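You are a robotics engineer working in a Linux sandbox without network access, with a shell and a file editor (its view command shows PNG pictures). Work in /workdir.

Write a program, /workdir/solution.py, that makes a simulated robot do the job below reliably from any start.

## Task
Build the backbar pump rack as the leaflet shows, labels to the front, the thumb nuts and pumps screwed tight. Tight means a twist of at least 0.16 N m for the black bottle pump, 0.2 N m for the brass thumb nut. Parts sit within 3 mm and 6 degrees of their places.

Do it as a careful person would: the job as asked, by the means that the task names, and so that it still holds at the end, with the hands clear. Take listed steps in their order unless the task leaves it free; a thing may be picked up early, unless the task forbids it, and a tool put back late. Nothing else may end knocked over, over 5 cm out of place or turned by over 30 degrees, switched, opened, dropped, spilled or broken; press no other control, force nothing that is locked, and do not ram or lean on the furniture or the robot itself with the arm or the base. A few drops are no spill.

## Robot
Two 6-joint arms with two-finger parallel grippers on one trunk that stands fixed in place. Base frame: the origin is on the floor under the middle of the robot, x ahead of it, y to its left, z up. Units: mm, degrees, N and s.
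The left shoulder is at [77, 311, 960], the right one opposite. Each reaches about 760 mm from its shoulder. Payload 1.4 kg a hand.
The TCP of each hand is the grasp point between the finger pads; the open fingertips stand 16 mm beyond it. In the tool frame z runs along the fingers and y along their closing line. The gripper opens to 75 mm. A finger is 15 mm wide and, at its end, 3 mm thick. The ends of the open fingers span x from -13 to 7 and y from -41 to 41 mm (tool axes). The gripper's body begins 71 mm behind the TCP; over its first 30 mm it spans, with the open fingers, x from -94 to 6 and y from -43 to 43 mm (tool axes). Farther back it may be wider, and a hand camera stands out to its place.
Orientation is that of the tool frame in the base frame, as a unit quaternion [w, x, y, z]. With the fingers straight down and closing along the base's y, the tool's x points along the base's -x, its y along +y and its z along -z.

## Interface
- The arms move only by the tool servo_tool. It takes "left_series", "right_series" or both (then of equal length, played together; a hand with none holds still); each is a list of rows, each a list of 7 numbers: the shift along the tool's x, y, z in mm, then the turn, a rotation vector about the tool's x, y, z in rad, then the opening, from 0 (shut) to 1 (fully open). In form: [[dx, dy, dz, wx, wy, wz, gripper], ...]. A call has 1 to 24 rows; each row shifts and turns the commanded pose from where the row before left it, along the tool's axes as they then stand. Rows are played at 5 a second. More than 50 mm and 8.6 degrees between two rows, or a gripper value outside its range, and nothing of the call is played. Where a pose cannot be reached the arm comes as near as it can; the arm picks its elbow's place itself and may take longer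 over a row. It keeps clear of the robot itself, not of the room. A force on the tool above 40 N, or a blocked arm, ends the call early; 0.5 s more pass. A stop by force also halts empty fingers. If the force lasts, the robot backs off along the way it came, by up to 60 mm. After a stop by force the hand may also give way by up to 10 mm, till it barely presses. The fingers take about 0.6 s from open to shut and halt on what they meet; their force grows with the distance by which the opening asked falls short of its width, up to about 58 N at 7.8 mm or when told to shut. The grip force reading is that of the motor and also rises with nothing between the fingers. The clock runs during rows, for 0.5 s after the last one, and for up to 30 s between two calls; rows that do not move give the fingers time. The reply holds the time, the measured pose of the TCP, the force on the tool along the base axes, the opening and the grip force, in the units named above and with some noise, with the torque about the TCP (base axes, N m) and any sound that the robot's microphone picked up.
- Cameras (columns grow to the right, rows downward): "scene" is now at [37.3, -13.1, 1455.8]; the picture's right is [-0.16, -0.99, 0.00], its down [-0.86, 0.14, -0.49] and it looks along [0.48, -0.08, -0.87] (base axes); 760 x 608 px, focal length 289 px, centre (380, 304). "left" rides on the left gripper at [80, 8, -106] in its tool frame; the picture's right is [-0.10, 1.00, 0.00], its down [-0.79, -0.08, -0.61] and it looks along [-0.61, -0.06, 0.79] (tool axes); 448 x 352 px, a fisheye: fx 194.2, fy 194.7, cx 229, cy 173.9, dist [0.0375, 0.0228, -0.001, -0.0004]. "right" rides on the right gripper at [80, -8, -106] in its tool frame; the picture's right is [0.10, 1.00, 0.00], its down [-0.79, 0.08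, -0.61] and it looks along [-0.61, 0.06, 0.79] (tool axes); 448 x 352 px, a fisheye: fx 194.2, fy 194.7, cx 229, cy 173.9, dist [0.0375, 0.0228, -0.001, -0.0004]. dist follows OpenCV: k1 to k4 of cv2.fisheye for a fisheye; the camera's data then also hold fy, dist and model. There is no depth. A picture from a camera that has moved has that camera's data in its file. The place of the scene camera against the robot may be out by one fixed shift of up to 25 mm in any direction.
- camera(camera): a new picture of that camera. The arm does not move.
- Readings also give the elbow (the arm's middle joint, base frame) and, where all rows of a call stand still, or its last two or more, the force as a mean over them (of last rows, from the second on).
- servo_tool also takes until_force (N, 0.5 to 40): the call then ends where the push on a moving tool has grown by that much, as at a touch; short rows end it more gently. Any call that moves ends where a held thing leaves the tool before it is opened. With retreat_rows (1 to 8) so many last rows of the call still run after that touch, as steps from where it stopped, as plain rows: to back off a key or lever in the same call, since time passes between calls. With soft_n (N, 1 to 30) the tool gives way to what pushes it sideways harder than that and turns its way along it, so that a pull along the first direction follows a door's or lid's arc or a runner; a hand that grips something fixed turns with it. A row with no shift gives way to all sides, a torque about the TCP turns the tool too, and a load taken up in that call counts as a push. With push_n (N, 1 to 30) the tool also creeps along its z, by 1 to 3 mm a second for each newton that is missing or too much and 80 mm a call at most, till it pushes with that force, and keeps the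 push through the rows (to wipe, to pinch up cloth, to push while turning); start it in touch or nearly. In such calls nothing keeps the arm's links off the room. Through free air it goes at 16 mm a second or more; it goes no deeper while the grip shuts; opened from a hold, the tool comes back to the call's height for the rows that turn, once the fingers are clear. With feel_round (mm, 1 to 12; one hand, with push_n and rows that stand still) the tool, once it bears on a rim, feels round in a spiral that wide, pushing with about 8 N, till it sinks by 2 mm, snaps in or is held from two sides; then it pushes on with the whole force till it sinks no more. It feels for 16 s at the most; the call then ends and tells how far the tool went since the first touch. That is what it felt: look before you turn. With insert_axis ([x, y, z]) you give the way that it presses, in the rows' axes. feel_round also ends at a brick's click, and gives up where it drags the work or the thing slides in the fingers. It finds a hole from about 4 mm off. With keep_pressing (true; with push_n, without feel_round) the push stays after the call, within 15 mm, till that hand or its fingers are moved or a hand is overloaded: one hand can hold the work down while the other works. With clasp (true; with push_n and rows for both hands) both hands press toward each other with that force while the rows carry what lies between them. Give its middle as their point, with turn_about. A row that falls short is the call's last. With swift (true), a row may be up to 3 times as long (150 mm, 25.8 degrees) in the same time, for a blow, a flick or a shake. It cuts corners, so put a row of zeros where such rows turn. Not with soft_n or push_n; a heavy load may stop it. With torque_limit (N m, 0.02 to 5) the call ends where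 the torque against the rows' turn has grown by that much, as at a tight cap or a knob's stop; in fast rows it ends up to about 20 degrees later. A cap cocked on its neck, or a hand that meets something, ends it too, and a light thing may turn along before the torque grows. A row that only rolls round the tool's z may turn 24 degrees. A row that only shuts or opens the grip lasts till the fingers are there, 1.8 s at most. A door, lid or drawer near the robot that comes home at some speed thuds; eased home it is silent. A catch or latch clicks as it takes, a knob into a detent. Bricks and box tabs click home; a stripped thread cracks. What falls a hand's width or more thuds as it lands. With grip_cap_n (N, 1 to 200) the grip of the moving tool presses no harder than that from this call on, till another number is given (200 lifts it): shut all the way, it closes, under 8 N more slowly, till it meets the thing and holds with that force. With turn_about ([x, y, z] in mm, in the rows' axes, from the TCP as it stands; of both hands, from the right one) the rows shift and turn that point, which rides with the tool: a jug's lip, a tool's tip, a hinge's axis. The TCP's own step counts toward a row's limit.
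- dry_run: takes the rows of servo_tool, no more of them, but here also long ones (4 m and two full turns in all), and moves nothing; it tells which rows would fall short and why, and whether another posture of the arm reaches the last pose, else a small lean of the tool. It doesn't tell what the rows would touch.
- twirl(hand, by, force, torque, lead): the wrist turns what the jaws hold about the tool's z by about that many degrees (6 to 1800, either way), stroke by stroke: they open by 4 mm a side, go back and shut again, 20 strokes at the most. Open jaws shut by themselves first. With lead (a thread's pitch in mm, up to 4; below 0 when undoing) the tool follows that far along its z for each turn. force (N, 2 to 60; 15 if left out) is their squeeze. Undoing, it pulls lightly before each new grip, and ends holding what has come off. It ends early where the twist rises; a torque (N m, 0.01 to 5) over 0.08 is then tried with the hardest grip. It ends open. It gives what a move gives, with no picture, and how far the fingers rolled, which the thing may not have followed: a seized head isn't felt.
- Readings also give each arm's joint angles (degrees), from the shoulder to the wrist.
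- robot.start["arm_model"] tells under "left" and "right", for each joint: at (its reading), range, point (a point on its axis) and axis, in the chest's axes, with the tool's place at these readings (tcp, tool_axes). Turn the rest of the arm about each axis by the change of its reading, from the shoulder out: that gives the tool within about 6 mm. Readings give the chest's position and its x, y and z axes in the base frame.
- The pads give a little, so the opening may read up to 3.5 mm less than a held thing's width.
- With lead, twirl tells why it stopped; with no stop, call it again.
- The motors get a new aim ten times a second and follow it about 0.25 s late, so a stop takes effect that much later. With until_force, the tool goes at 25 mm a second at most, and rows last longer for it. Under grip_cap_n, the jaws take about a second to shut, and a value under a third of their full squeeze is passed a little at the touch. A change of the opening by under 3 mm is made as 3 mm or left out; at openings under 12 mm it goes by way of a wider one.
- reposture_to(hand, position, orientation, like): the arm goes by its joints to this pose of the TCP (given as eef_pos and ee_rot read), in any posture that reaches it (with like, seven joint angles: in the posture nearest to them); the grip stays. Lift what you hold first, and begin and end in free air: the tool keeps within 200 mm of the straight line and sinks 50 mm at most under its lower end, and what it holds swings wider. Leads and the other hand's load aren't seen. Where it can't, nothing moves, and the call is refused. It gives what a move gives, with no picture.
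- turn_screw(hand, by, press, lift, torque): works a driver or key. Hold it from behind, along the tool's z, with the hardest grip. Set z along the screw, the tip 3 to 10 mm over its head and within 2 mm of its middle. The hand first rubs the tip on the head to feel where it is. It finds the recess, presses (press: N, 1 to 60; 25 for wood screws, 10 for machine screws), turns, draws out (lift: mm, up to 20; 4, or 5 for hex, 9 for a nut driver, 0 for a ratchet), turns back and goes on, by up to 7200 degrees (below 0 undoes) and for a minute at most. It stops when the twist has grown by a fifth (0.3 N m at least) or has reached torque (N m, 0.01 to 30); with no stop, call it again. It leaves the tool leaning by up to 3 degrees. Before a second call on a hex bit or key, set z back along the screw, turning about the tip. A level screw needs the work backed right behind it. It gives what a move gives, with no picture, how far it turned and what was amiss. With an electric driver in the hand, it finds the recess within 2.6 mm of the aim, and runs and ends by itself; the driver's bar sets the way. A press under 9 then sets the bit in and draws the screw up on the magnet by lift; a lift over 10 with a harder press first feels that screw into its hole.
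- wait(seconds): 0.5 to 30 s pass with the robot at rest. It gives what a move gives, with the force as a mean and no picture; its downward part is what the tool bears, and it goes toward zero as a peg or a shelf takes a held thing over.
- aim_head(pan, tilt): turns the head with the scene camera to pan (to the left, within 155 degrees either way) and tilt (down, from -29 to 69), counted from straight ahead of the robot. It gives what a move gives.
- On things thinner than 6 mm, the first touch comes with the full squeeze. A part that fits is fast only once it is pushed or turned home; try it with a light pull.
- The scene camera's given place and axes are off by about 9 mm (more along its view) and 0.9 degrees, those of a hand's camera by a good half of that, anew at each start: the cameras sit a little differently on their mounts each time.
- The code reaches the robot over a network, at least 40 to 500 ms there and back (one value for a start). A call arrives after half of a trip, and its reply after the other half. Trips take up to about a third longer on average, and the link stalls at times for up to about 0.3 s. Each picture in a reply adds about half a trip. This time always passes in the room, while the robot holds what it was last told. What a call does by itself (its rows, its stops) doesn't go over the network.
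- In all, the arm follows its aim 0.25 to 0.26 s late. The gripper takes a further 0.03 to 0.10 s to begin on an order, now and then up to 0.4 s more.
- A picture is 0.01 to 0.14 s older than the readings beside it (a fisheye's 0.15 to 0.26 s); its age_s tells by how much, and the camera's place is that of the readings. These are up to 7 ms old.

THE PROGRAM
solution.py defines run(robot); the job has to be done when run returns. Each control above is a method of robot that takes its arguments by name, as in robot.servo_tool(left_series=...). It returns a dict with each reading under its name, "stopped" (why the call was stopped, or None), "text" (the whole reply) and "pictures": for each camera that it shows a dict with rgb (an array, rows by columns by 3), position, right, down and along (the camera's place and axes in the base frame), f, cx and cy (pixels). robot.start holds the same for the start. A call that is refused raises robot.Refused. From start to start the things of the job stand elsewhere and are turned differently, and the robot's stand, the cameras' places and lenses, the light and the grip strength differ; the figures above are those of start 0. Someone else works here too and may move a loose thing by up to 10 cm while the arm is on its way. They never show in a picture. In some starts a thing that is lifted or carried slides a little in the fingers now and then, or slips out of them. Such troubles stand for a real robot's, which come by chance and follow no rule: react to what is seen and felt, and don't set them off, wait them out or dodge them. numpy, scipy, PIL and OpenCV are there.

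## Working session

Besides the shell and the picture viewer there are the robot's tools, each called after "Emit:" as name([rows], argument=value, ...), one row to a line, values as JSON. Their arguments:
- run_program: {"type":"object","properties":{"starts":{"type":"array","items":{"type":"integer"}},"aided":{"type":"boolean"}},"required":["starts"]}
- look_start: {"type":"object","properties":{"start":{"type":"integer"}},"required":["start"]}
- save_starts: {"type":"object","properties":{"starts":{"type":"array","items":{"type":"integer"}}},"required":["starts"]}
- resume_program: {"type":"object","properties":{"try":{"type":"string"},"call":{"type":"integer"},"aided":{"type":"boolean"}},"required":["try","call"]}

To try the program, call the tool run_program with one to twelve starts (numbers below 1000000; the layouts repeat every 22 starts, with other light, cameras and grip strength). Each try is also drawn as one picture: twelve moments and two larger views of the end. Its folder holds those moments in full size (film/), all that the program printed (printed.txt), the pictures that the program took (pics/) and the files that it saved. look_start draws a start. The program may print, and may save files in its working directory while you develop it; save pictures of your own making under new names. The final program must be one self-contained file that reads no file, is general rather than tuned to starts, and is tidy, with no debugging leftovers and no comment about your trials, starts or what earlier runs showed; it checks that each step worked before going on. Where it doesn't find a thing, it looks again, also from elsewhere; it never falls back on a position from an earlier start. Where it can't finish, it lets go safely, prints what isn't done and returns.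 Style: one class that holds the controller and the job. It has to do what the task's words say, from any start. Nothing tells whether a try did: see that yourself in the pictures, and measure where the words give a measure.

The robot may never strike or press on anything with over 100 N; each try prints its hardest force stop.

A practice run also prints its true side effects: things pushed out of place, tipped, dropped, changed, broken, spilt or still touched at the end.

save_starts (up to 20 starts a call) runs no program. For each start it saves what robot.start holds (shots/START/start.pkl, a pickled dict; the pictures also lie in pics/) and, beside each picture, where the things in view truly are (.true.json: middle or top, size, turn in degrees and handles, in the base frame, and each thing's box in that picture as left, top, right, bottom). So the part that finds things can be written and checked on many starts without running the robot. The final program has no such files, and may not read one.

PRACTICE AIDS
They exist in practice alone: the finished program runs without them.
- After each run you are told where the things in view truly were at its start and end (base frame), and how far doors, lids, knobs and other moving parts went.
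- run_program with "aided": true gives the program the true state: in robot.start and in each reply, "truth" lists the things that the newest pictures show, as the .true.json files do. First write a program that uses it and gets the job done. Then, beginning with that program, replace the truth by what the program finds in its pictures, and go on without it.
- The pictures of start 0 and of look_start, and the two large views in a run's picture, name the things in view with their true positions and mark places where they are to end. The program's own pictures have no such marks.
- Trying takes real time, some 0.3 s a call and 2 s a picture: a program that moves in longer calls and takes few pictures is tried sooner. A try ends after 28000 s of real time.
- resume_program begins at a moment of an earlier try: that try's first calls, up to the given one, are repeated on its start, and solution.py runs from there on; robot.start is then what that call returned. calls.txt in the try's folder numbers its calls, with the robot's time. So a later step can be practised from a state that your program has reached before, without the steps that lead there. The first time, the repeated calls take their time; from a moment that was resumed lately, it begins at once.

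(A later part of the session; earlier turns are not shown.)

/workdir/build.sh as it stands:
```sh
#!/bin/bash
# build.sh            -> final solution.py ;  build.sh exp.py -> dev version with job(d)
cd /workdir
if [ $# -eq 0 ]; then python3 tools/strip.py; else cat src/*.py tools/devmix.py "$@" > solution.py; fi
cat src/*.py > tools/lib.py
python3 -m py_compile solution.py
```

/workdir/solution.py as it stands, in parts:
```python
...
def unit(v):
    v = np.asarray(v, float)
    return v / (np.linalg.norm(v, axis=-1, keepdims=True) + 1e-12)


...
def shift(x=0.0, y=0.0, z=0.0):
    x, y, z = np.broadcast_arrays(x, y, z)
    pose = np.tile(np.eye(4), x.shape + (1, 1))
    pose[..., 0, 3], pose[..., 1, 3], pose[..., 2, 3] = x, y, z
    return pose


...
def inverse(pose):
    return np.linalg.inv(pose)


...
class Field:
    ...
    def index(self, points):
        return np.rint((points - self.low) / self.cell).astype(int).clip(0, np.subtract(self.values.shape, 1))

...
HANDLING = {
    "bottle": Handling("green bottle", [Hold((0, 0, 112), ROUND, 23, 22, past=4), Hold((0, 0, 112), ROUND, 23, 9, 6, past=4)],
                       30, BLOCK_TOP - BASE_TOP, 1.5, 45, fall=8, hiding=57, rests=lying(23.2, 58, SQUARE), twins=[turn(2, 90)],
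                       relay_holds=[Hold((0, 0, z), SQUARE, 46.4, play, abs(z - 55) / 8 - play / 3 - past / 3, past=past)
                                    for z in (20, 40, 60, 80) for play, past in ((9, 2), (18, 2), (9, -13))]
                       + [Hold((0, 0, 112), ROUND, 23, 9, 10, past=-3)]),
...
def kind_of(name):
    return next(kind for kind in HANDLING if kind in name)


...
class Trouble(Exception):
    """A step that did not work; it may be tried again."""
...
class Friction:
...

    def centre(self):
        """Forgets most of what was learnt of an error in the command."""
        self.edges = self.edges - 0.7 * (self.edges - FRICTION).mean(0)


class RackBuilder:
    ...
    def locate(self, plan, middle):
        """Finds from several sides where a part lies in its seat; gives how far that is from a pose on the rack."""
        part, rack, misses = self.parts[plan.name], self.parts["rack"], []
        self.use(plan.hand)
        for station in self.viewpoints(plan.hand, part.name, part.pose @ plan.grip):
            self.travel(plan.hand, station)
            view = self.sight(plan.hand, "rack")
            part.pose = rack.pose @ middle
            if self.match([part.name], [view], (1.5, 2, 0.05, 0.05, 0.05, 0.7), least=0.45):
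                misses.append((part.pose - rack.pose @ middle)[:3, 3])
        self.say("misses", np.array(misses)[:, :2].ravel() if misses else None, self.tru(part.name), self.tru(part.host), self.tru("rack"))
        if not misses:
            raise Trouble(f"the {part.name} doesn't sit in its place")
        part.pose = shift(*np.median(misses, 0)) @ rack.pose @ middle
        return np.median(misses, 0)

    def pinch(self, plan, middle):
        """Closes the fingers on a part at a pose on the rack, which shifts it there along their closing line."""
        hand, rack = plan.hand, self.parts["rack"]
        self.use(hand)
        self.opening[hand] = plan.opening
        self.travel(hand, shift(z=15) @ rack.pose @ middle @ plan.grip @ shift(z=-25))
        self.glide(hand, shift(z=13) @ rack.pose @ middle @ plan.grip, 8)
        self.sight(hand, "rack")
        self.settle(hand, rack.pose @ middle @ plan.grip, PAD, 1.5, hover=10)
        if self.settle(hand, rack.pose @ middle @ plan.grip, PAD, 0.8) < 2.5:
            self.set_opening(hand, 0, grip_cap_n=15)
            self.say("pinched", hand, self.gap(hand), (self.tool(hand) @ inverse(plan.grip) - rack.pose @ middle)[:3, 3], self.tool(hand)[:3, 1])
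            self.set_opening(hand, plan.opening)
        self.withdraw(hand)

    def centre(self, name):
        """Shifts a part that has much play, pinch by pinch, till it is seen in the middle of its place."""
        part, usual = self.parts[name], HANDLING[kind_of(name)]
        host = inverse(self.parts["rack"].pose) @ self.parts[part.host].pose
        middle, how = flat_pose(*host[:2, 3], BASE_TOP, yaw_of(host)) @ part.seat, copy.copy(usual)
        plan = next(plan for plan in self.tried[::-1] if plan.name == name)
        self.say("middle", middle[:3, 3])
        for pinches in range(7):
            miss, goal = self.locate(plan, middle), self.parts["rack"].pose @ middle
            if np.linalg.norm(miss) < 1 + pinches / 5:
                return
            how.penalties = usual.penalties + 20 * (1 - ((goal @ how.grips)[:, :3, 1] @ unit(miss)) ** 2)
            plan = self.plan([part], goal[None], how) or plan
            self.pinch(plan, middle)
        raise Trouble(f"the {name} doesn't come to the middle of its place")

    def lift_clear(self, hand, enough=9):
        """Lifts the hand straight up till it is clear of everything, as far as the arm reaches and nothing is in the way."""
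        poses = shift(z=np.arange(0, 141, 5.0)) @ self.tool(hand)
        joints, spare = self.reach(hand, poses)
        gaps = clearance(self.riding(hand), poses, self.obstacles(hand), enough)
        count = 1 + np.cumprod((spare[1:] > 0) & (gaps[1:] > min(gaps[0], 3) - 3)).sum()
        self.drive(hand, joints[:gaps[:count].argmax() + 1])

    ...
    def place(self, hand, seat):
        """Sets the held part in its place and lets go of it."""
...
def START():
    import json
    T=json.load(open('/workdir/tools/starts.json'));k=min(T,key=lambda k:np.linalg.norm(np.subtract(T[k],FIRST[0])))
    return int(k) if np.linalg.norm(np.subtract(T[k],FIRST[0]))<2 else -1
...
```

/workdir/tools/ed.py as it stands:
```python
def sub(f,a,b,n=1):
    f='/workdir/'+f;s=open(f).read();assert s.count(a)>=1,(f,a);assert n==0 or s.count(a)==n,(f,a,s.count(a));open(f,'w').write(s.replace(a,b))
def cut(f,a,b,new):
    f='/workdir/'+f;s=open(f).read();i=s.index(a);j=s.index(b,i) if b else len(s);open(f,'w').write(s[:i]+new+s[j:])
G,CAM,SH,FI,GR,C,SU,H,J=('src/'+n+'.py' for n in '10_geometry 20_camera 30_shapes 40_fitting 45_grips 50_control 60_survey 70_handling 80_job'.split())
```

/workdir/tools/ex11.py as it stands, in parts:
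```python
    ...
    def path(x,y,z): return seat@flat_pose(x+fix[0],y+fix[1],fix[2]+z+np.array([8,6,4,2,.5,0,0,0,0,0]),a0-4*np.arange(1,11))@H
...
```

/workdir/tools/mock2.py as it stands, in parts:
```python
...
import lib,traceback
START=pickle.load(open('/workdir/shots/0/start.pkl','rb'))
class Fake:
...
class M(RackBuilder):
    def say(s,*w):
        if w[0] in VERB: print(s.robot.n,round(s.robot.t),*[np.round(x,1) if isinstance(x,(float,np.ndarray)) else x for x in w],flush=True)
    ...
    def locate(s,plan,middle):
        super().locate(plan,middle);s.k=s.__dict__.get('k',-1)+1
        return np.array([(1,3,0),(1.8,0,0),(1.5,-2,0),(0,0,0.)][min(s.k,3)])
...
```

```bash
cd /workdir; for d in runs/046_*; do echo "== $d"; grep -E "OFFSET|PAN |PLACED|CENTRED|CAPPED|FAILED|misses|pinched|middle|touched|lowered|Error|stopped|cpu" $d/log.txt | cut -c1-190; done; grep -c "rack is built" /tmp/mock_all.txt; grep -v -E "^built|pinched|==|rack is built" /tmp/mock_all.txt | head
```

```text
== runs/046_start101
65 143 touched 0 [-0.4  0. ] 0.52 [-1.12  1.15 -2.81] [ 0.01  0.98 -0.09 -0.07 -0.03 -0.1 ]
66 144 lowered [ 0.48  0.39  1.25  0.13 -0.12  0.08] [-0.24  0.99  0.8  -1.35 -0.42 -0.62]
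67 146 lowered [ 0.7   0.52  1.37  0.17 -0.19  0.08] [-0.15  1.24  0.33 -1.11 -0.01 -0.08]
PAN 148.8
OFFSET -2.6
99 205 touched 0 [-0.4  0. ] 0.71 [-1.96 -0.1  -4.42] [ 0.08  0.66 -0.18 -0.63 -0.1  -0.26]
100 206 lowered [ 2.18  1.35  4.03  0.12 -0.61  0.14] [-0.18  1.01  0.64 -1.44 -0.67  0.58]
101 208 lowered [ 3.28  2.23  0.37  0.24 -0.57  0.04] [-0.1   0.85 -0.61 -0.91 -0.63  0.43]
PLACED 211.1 <504 14 764 y-90 t0> <503 16 756 y-90 t0> <524 15 801 y-90 t0>
105 211 middle [-23.     1.04  10.3 ]
111 221 misses [ 2.55 -1.41  2.54 -1.5   2.46 -1.84] <504 14 764 y-90 t0> <503 16 756 y-90 t0> <524 15 801 y-90 t0>
119 238 pinched right 12.2 [-0.01  0.63  0.76] [-0.86  0.51  0.  ]
127 251 misses [ 0.52 -0.63  0.18 -0.63 -0.29 -0.22] <502 16 764 y-90 t0> <503 16 756 y-90 t0> <524 15 801 y-90 t0>
CENTRED 250.7 <502 16 764 y-90 t0> <503 16 756 y-90 t0> <524 15 801 y-90 t0>
cpu 48.67 robot 250.7 calls 127 rss 169 wall 504.35
== runs/046_start102
66 165 touched 0 [-0.4  0. ] 0.2 [-0.62  0.62 -1.82] [-0.07  1.26 -0.14  0.03  0.02 -0.01]
67 166 lowered [ 0.2  -0.14  2.23  0.11 -0.09 -0.06] [ 0.02  1.33  0.61 -0.97  0.19  0.28]
68 168 lowered [-0.08 -0.33  1.89  0.06 -0.01 -0.06] [ 0.09  1.52  0.09 -1.11  0.3   0.01]
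PAN 172.0
OFFSET 0
96 222 touched 0 [-0.4  0. ] 0.78 [-3.34 -0.86 -6.17] [ 0.03  0.83 -0.48 -0.36  0.33  0.23]
97 223 lowered [ 0.69 -0.24  0.35 -0.02  0.33  0.07] [ 0.13  1.26  0.24 -1.19  0.49  0.52]
101 227 middle [-23.7   -0.13  10.3 ]
107 243 misses [ 0.86 -0.02  1.55 -0.66  1.08 -0.31] <502 14 764 y89 t0> <502 15 756 y90 t0> <524 15 801 y-90 t0>
114 259 pinched right 12.4 [0.47 0.1  0.31] [-0.87  0.5  -0.01]
122 274 misses [-0.41  0.64 -0.53  0.7  -0.82  0.95] <500 15 764 y90 t0> <502 15 756 y90 t0> <524 15 801 y-90 t0>
CENTRED 273.8 <500 15 764 y90 t0> <502 15 756 y90 t0> <524 15 801 y-90 t0>
cpu 48.05 robot 273.8 calls 122 rss 169 wall 520.49
== runs/046_start106
63 142 touched 0 [-0.4  0. ] 0.67 [-1.12  1.51 -3.19] [-0.01  0.83 -0.03  0.16 -0.1  -0.1 ]
64 144 lowered [ 0.73 -0.8  -0.38  0.1  -0.02 -0.18] [-0.02  0.84  0.68 -1.07 -0.47 -0.6 ]
PAN 147.8
OFFSET 0
92 195 touched 0 [-0.4  0. ] 0.31 [-2.29 -2.1  -5.96] [ 0.07  0.4  -0.22 -0.21  0.44  0.06]
93 197 lowered [ 0.12 -0.21  0.64  0.   -0.49 -0.08] [-0.26  0.92  0.43 -1.13 -0.54  0.43]
97 201 middle [-23.04   0.88  10.3 ]
104 218 misses [1.35 1.32 1.16 1.33 1.38 1.  ] <474 -379 764 y-135 t0> <473 -379 756 y46 t0> <487 -395 801 y-135 t0>
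114 238 pinched right 12.2 [0.32 0.71 0.59] [0.49 0.87 0.  ]
123 255 misses [1.53 1.34 1.63 0.96 1.16 1.29] <475 -379 764 y-135 t0> <473 -379 756 y46 t0> <487 -395 801 y-135 t0>
130 271 pinched right 12.2 [-0.16  0.27  0.32] [0.51 0.86 0.01]
139 289 misses [1.37 1.24 1.41 0.54 0.99 1.12] <474 -379 764 y-134 t0> <473 -379 756 y46 t0> <487 -395 801 y-135 t0>
147 307 pinched right 12.5 [-0.22  0.19  0.32] [ 0.49  0.87 -0.01]
156 325 misses [1.28 1.13 1.39 0.47 0.99 0.83] <474 -379 764 y-134 t0> <473 -379 756 y46 t0> <487 -395 801 y-135 t0>
CENTRED 324.6 <474 -379 764 y-134 t0> <473 -379 756 y46 t0> <487 -395 801 y-135 t0>
cpu 54.21 robot 324.6 calls 156 rss 168 wall 619.46
== runs/046_start107
148 300 touched 0 [-0.4  0. ] 0.19 [-0.89  0.31 -0.85] [-0.09  1.22 -0.31  0.23 -0.1   0.04]
150 304 lowered [ 2.65 -1.88  1.84 -0.17 -0.34 -0.28] [ 0.05  1.3  -0.58 -1.11 -0.91 -0.42]
151 305 lowered [ 2.7  -1.82  1.82 -0.18 -0.31 -0.27] [ 0.15  1.35 -0.68 -1.12 -0.88 -0.34]
PAN 308.8
OFFSET 2.6
CAPPED
cpu 58.09 robot 350.4 calls 178 rss 246 wall 672.57
== runs/046_start108
66 146 touched 0 [-0.4  0. ] 0.49 [-1.57  0.19 -1.62] [-0.03  1.36 -0.76  0.37 -0.34 -0.03]
67 147 lowered [ 1.05 -0.27  5.54  0.26 -0.23  0.06] [ 0.22  1.52 -0.44 -1.29 -0.17 -0.36]
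68 149 lowered [ 1.14 -0.15  5.43  0.28 -0.24  0.06] [ 0.4   1.86 -0.88 -1.22  0.58 -0.04]
69 151 lowered [0.24 1.11 4.1  0.83 0.35 0.15] [ 0.08  1.51 -0.73 -0.08  0.42 -0.76]
70 153 lowered [ 0.7  -0.17  2.73  0.5   0.22 -0.1 ] [ 0.02  1.6  -0.86 -0.07  0.05 -0.67]
PAN 156.9
OFFSET 0
98 204 touched 0 [-0.4  0. ] 1.05 [-3.01  0.23 -3.4 ] [ 0.08  0.92 -0.46 -0.67 -0.02  0.09]
99 206 lowered [-0.1  -0.9   2.14 -0.09 -0.17 -0.13] [-0.31  0.87  0.36 -1.29 -0.73  0.52]
100 207 lowered [ 1.12 -0.2   0.87  0.2  -0.17 -0.08] [-0.21  1.07 -0.94 -1.14 -0.48  0.44]
104 211 middle [-22.73   0.92  10.3 ]
110 221 misses [0.51 0.5  0.37 0.71 1.25 0.47] <502 116 764 y90 t0> <502 116 756 y-90 t0> <524 115 801 y-90 t0>
CENTRED 221.2 <502 116 764 y90 t0> <502 116 756 y-90 t0> <524 115 801 y-90 t0>
cpu 47.09 robot 221.2 calls 110 rss 169 wall 466.58
== runs/046_start109
71 167 touched 0 [-0.4  0. ] 0.14 [-0.99  1.18 -3.98] [ 0.02  0.75 -0.08 -0.14  0.01 -0.13]
72 169 lowered [-1.62 -0.04  0.67 -0.18  0.11  0.02] [ 0.27  0.73  0.92 -1.49  0.73  0.36]
PAN 172.5
OFFSET -2.6
103 227 touched 0 [-0.4  0. ] 0.73 [-1.87 -0.5  -3.3 ] [-0.09  0.71 -0.19 -0.76  0.01 -0.07]
104 229 lowered [0.14 0.99 1.54 0.08 0.22 0.21] [ 0.33  0.7   0.19 -1.12  0.64 -0.34]
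105 230 lowered [-0.39  0.86  1.43 -0.02  0.36  0.08] [ 0.33  1.21 -0.7  -1.28  0.57  0.62]
PLACED 234.1 <503 -87 764 y-91 t0> <502 -85 756 y89 t0> <524 -85 801 y-90 t0>
109 234 middle [-23.25   0.02  10.3 ]
116 254 misses [ 0.98 -2.17  1.21 -2.13  1.3  -2.34] <503 -87 764 y-91 t0> <502 -85 756 y89 t0> <524 -85 801 y-90 t0>
124 271 pinched right 12.2 [-0.16 -0.46 -0.16] [-0.5   0.87 -0.02]
132 289 misses [-0.24 -0.06 -0.    0.06  0.36 -0.3 ] <501 -85 764 y-91 t0> <502 -85 756 y89 t0> <524 -85 801 y-90 t0>
CENTRED 289.0 <501 -85 764 y-91 t0> <502 -85 756 y89 t0> <524 -85 801 y-90 t0>
cpu 49.62 robot 289.0 calls 132 rss 169 wall 562.6
== runs/046_start110
67 149 touched 0 [-0.4  0. ] 0.86 [ 0.59  0.91 -0.78] [ 0.04  1.31 -0.22  0.36  0.33 -0.11]
69 153 lowered [1.02 3.57 5.97 0.81 0.1  0.05] [ 0.23  1.47  0.83 -1.56  0.98 -0.69]
70 155 lowered [ 2.6   5.4   5.43  1.34 -0.05 -0.34] [-0.01  1.49 -0.46  0.59  0.45 -1.2 ]
71 157 lowered [ 1.79  7.    4.61  1.47 -0.02 -0.11] [-0.09  1.59 -0.91  0.88  0.62 -1.06]
77 165 touched 1 [-0.4  0. ] 0.37 [-0.79  0.93 -4.5 ] [ 0.02  0.86 -0.11  0.01 -0.15 -0.05]
78 167 lowered [-0.37  0.06 -0.44  0.35  0.3  -0.08] [ 0.4   0.83  1.   -1.36  0.64 -0.04]
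PAN 170.6
OFFSET -2.6
106 218 touched 0 [-0.4  0. ] 0.39 [-3.72  0.58 -5.73] [-0.05  0.6  -0.15 -1.08 -0.28  0.02]
107 219 lowered [-0.69  0.84  3.19  0.1   0.73 -0.  ] [ 0.19  1.15  0.41 -1.22 -0.05  0.25]
108 221 lowered [-1.03 -0.53  0.41 -0.07  0.47  0.18] [ 0.03  0.93 -0.78 -0.42 -0.71  0.57]
PLACED 224.3 <554 -37 764 y90 t0> <552 -35 756 y90 t0> <574 -35 801 y-90 t0>
112 224 middle [-22.9    0.23  10.3 ]
118 240 misses [ 1.81 -1.86  2.03 -1.73  2.05 -1.9 ] <554 -37 764 y90 t0> <552 -35 756 y90 t0> <574 -35 801 y-90 t0>
126 256 pinched right 12.2 [-0.01 -0.94  0.21] [-0.49  0.87  0.  ]
134 270 misses [0.61 0.83 0.75 0.97 1.01 0.41] <552 -34 764 y90 t0> <552 -35 756 y90 t0> <574 -35 801 y-90 t0>
CENTRED 269.5 <552 -34 764 y90 t0> <552 -35 756 y90 t0> <574 -35 801 y-90 t0>
cpu 48.94 robot 269.5 calls 134 rss 169 wall 535.91
== runs/046_start111
66 152 touched 0 [-0.4  0. ] 0.72 [-1.35  1.16 -5.07] [ 0.03  0.76  0.1   0.05 -0.04 -0.05]
67 154 lowered [-0.46 -0.32  1.62 -0.26  0.25 -0.04] [-0.13  1.23  1.19 -2.21 -0.62 -0.57]
68 155 lowered [ 0.3  -0.53  1.69 -0.07 -0.04 -0.1 ] [-0.18  1.42  0.7  -1.6  -0.57 -0.62]
PAN 158.7
OFFSET 0
98 212 touched 0 [-0.4  0. ] 0.74 [-3.29  0.04 -4.83] [ 0.04  0.6  -0.15 -0.75 -0.13 -0.25]
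99 214 lowered [-1.1   1.5   0.27  0.26  0.49 -0.06] [ 0.33  0.69  0.61 -1.34  0.21 -0.26]
103 218 middle [-23.37   1.3   10.3 ]
110 235 misses [ 1.07 -2.11  1.12 -1.75  0.92 -2.31] <452 -36 764 y90 t0> <451 -34 756 y90 t0> <474 -35 801 y-90 t0>
116 248 pinched right 12.4 [ 0.95 -0.02  0.64] [-0.39  0.92 -0.  ]
124 264 misses [ 0.27 -0.03  0.53 -0.01  0.72 -0.56] <452 -34 764 y90 t0> <451 -34 756 y90 t0> <474 -35 801 y-90 t0>
CENTRED 263.7 <452 -34 764 y90 t0> <451 -34 756 y90 t0> <474 -35 801 y-90 t0>
cpu 48.35 robot 263.7 calls 124 rss 168 wall 510.55
22
```

```bash
cd /workdir && cat > /tmp/e.py <<'E'
import sys;sys.path.insert(0,'/workdir/tools')
from ed import *
cut(H,'    def centre(self, name):','    def lift_clear(','''    def centre(self, name):
        """Shifts a part that has much play, pinch by pinch, till it is seen in the middle of its place.

        That is halfway between where the rack and where its host would have it. What one pinch leaves, the next allows for.
        """
        part, rack, usual = self.parts[name], self.parts["rack"], HANDLING[kind_of(name)]
        host, how, lead, across = self.parts[part.host], copy.copy(usual), np.zeros(3), np.zeros(3)
        middle = shift(*(inverse(rack.pose) @ host.pose - host.seat)[:2, 3] / 2) @ host.seat @ part.seat
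        plan = next(plan for plan in self.tried[::-1] if plan.name == name)
        self.say("middle", middle[:3, 3])
        for pinches in range(7):
            miss = self.locate(plan, middle)
            if np.linalg.norm(miss) < 1 + pinches / 5:
                return
            how.penalties = usual.penalties + 20 * (1 - ((middle @ how.grips)[:, :3, 1] @ unit(miss)) ** 2)
            plan = self.plan([part], [rack.pose @ middle], how) or plan
            lead, across = np.clip(lead - across * (across @ miss), -1.5, 1.5), (middle @ plan.grip)[:3, 1]
            self.pinch(plan, shift(*lead) @ middle)
        raise Trouble(f"the {name} doesn't come to the middle of its place")

''')
sub(H,'''    def pinch(self, plan, middle):''','''    def pinch(self, plan, aim):''')
s=open('/workdir/'+H).read();i=s.index('    def pinch(');j=s.index('    def centre(')
open('/workdir/'+H,'w').write(s[:i]+s[i:j].replace('@ middle','@ aim')+s[j:])
E
python3 /tmp/e.py && ./build.sh && (cd tools && timeout 60 python3 mock2.py 0 pinched,middle 3 2>&1 | tail) ; diff old/final_v1.py solution.py; python3 /tmp/unused.py 2>&1 | tail -5; grep -n -E "self\.say|self\.tru|\.truth" solution.py; grep -v -E "settle|match|colour" runs/046_start107/log.txt | sed -n 18,50p | cut -c1-170
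```

```text
built pan 59 24
42 105 middle [-23.    0.   10.3]
54 144 pinched left 12.4 [-0.3  0.   0.2] [0.4 0.9 0. ]
67 178 pinched right 12.4 [-0.2 -0.1  0.1] [-1.   0.3  0. ]
76 197 pinched right 12.4 [-0.3  0.1  0.1] [-0.6  0.8  0. ]
built grate 210 81
The rack is built.
454c454
< NECK_TOP, PLATE, TUBE, COLLAR_SEAT = 122.6, 4.6, 96.0, 109.4
---
> NECK_TOP, PLATE, TUBE, COLLAR_SEAT, PAN_FLOOR = 122.6, 4.6, 96.0, 109.4, 3.4
984a985
>     One that roams has more play in its seat than the job allows.
991c992
<                  relay_holds=(), rests=(), twins=()):
---
>                  roams=False, relay_holds=(), rests=(), twins=()):
994c995
<         self.torque, self.pitch, self.turns, self.topples = torque, pitch, turns, topples
---
>         self.torque, self.pitch, self.turns, self.topples, self.roams = torque, pitch, turns, topples, roams
1060c1061
<     "grate": Handling("grate", [Hold((0, 0, 22.5), ROUND, 12.4, 16)], 25, 13.6, 1.7, 40),
---
>     "grate": Handling("grate", [Hold((0, 0, 22.5), ROUND, 12.4, 16)], 25, 15.6 - PAN_FLOOR, 1.7, 40, roams=True),
1124c1125
<             (["grate"], "pan", shift(z=2) @ EITHER_WAY),
---
>             (["grate"], "pan", shift(z=PAN_FLOOR) @ EITHER_WAY),
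1937a1939,1986
>     def locate(self, plan, middle):
>         """Finds from several sides where a part lies in its seat; gives how far that is from a pose on the rack."""
>         part, rack, misses = self.parts[plan.name], self.parts["rack"], []
>         self.use(plan.hand)
>         for station in self.viewpoints(plan.hand, part.name, part.pose @ plan.grip):
>             self.travel(plan.hand, station)
>             view = self.sight(plan.hand, "rack")
>             part.pose = rack.pose @ middle
>             if self.match([part.name], [view], (1.5, 2, 0.05, 0.05, 0.05, 0.7), least=0.45):
>                 misses.append((part.pose - rack.pose @ middle)[:3, 3])
>         if not misses:
>             raise Trouble(f"the {part.name} doesn't sit in its place")
>         part.pose = shift(*np.median(misses, 0)) @ rack.pose @ middle
>         return np.median(misses, 0)
> 
>     def pinch(self, plan, aim):
>         """Closes the fingers on a part at a pose on the rack, which shifts it there along their closing line."""
>         hand, rack = plan.hand, self.parts["rack"]
>         self.use(hand)
>         self.opening[hand] = plan.opening
>         self.travel(hand, shift(z=15) @ rack.pose @ aim @ plan.grip @ shift(z=-25))
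>         self.glide(hand, shift(z=13) @ rack.pose @ aim @ plan.grip, 8)
>         self.sight(hand, "rack")
>         self.settle(hand, rack.pose @ aim @ plan.grip, PAD, 1.5, hover=10)
>         if self.settle(hand, rack.pose @ aim @ plan.grip, PAD, 0.8) < 2.5:
>             self.set_opening(hand, 0, grip_cap_n=15)
>             self.set_opening(hand, plan.opening)
>         self.withdraw(hand)
> 
>     def centre(self, name):
>         """Shifts a part that has much play, pinch by pinch, till it is seen in the middle of its place.
> 
>         That is halfway between where the rack and where its host would have it. What one pinch leaves, the next allows for.
>         """
>         part, rack, usual = self.parts[name], self.parts["rack"], HANDLING[kind_of(name)]
>         host, how, lead, across = self.parts[part.host], copy.copy(usual), np.zeros(3), np.zeros(3)
>         middle = shift(*(inverse(rack.pose) @ host.pose - host.seat)[:2, 3] / 2) @ host.seat @ part.seat
>         plan = next(plan for plan in self.tried[::-1] if plan.name == name)
>         for pinches in range(7):
>             miss = self.locate(plan, middle)
>             if np.linalg.norm(miss) < 1 + pinches / 5:
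>                 return
>             how.penalties = usual.penalties + 20 * (1 - ((middle @ how.grips)[:, :3, 1] @ unit(miss)) ** 2)
>             plan = self.plan([part], [rack.pose @ middle], how) or plan
>             lead, across = np.clip(lead - across * (across @ miss), -1.5, 1.5), (middle @ plan.grip)[:3, 1]
>             self.pinch(plan, shift(*lead) @ middle)
>         raise Trouble(f"the {name} doesn't come to the middle of its place")
> 
2365a2415,2416
>                 elif how.roams:
>                     self.centre(self.built[-1])
Traceback (most recent call last):
  File "/tmp/unused.py", line 2, in <module>
    s=open(sys.argv[1]).read();t=ast.parse(s)
           ~~~~~~~~^^^
IndexError: list index out of range
78 161 TROUBLE the fingers don't get round the pan
MARK trouble 1 0 call 78
126 252 identified pan 0.82 0.45 [  16.82 -259.3    14.91 -134.45 -115.21   -6.66]
INSPECT pan True at [  17. -259.   11.] base [ 535. -134.  749.] lean 5 <542 -143 748 y-9 t0>
126 252 plan pan right [ 0.08  2.98 50.58 51.86] -14.98 50.0 2.5
138 281 closed 2.2 52.1
140 283 in hand pan 0.6 [ 0.01 -0.21 -0.19 -0.08 -1.67  0.48] 1.9
143 293 in hand pan 0.58 [-0.02 -0.28 -0.37 -0.53 -1.36  0.22] 1.9
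143 293 poor view
146 296 in hand pan 0.57 [-0.27 -0.35 -0.15 -0.53 -1.49  0.42] 1.9
   ERR pan [-1.1  1.8 -0.5] tilt 2 1.0 az 93 rack [524.0, 115.0, 801.0] -90.0
148 300 touched 0 [-0.4  0. ] 0.19 [-0.89  0.31 -0.85] [-0.09  1.22 -0.31  0.23 -0.1   0.04]
149 302 wiggled [-2.8  -2.33 -4.18]
150 304 lowered [ 2.65 -1.88  1.84 -0.17 -0.34 -0.28] [ 0.05  1.3  -0.58 -1.11 -0.91 -0.42]
151 305 lowered [ 2.7  -1.82  1.82 -0.18 -0.31 -0.27] [ 0.15  1.35 -0.68 -1.12 -0.88 -0.34]
151 305 entered 0 [-1.83 -2.7  -7.18]
155 309 print 0.0
PAN 308.8
OFFSET 2.6
155 309 plan grate right [ 5.9  10.   34.02 35.89] -60.12 45.0 12.4
173 340 closed 12.2 38.0
175 342 in hand grate 0.52 [-0.03 -0.08  3.18 -0.65  0.04 -0.01] 12.2
178 350 in hand grate 0.55 [ 0.01 -0.06  3.39 -0.26  0.25 -0.41] 12.2
   ERR grate [ 3.4  2.  -0.3] tilt 2 1.7 az 24 rack [524.0, 115.0, 801.0] -90.0
CAPPED
cpu 58.09 robot 350.4 calls 178 rss 246 wall 672.57
```

```bash
cd /workdir && cp solution.py old/final_v2.py && md5sum solution.py && python3 /tmp/unused.py solution.py
```

```text
64cdacea576e48b6decc476c818d48a1  solution.py
longest 140 over 140: 0
['View', 'Shape', 'Part', 'Field', 'Handling', 'Trouble', 'Stopped', 'Friction', 'RackBuilder']
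```

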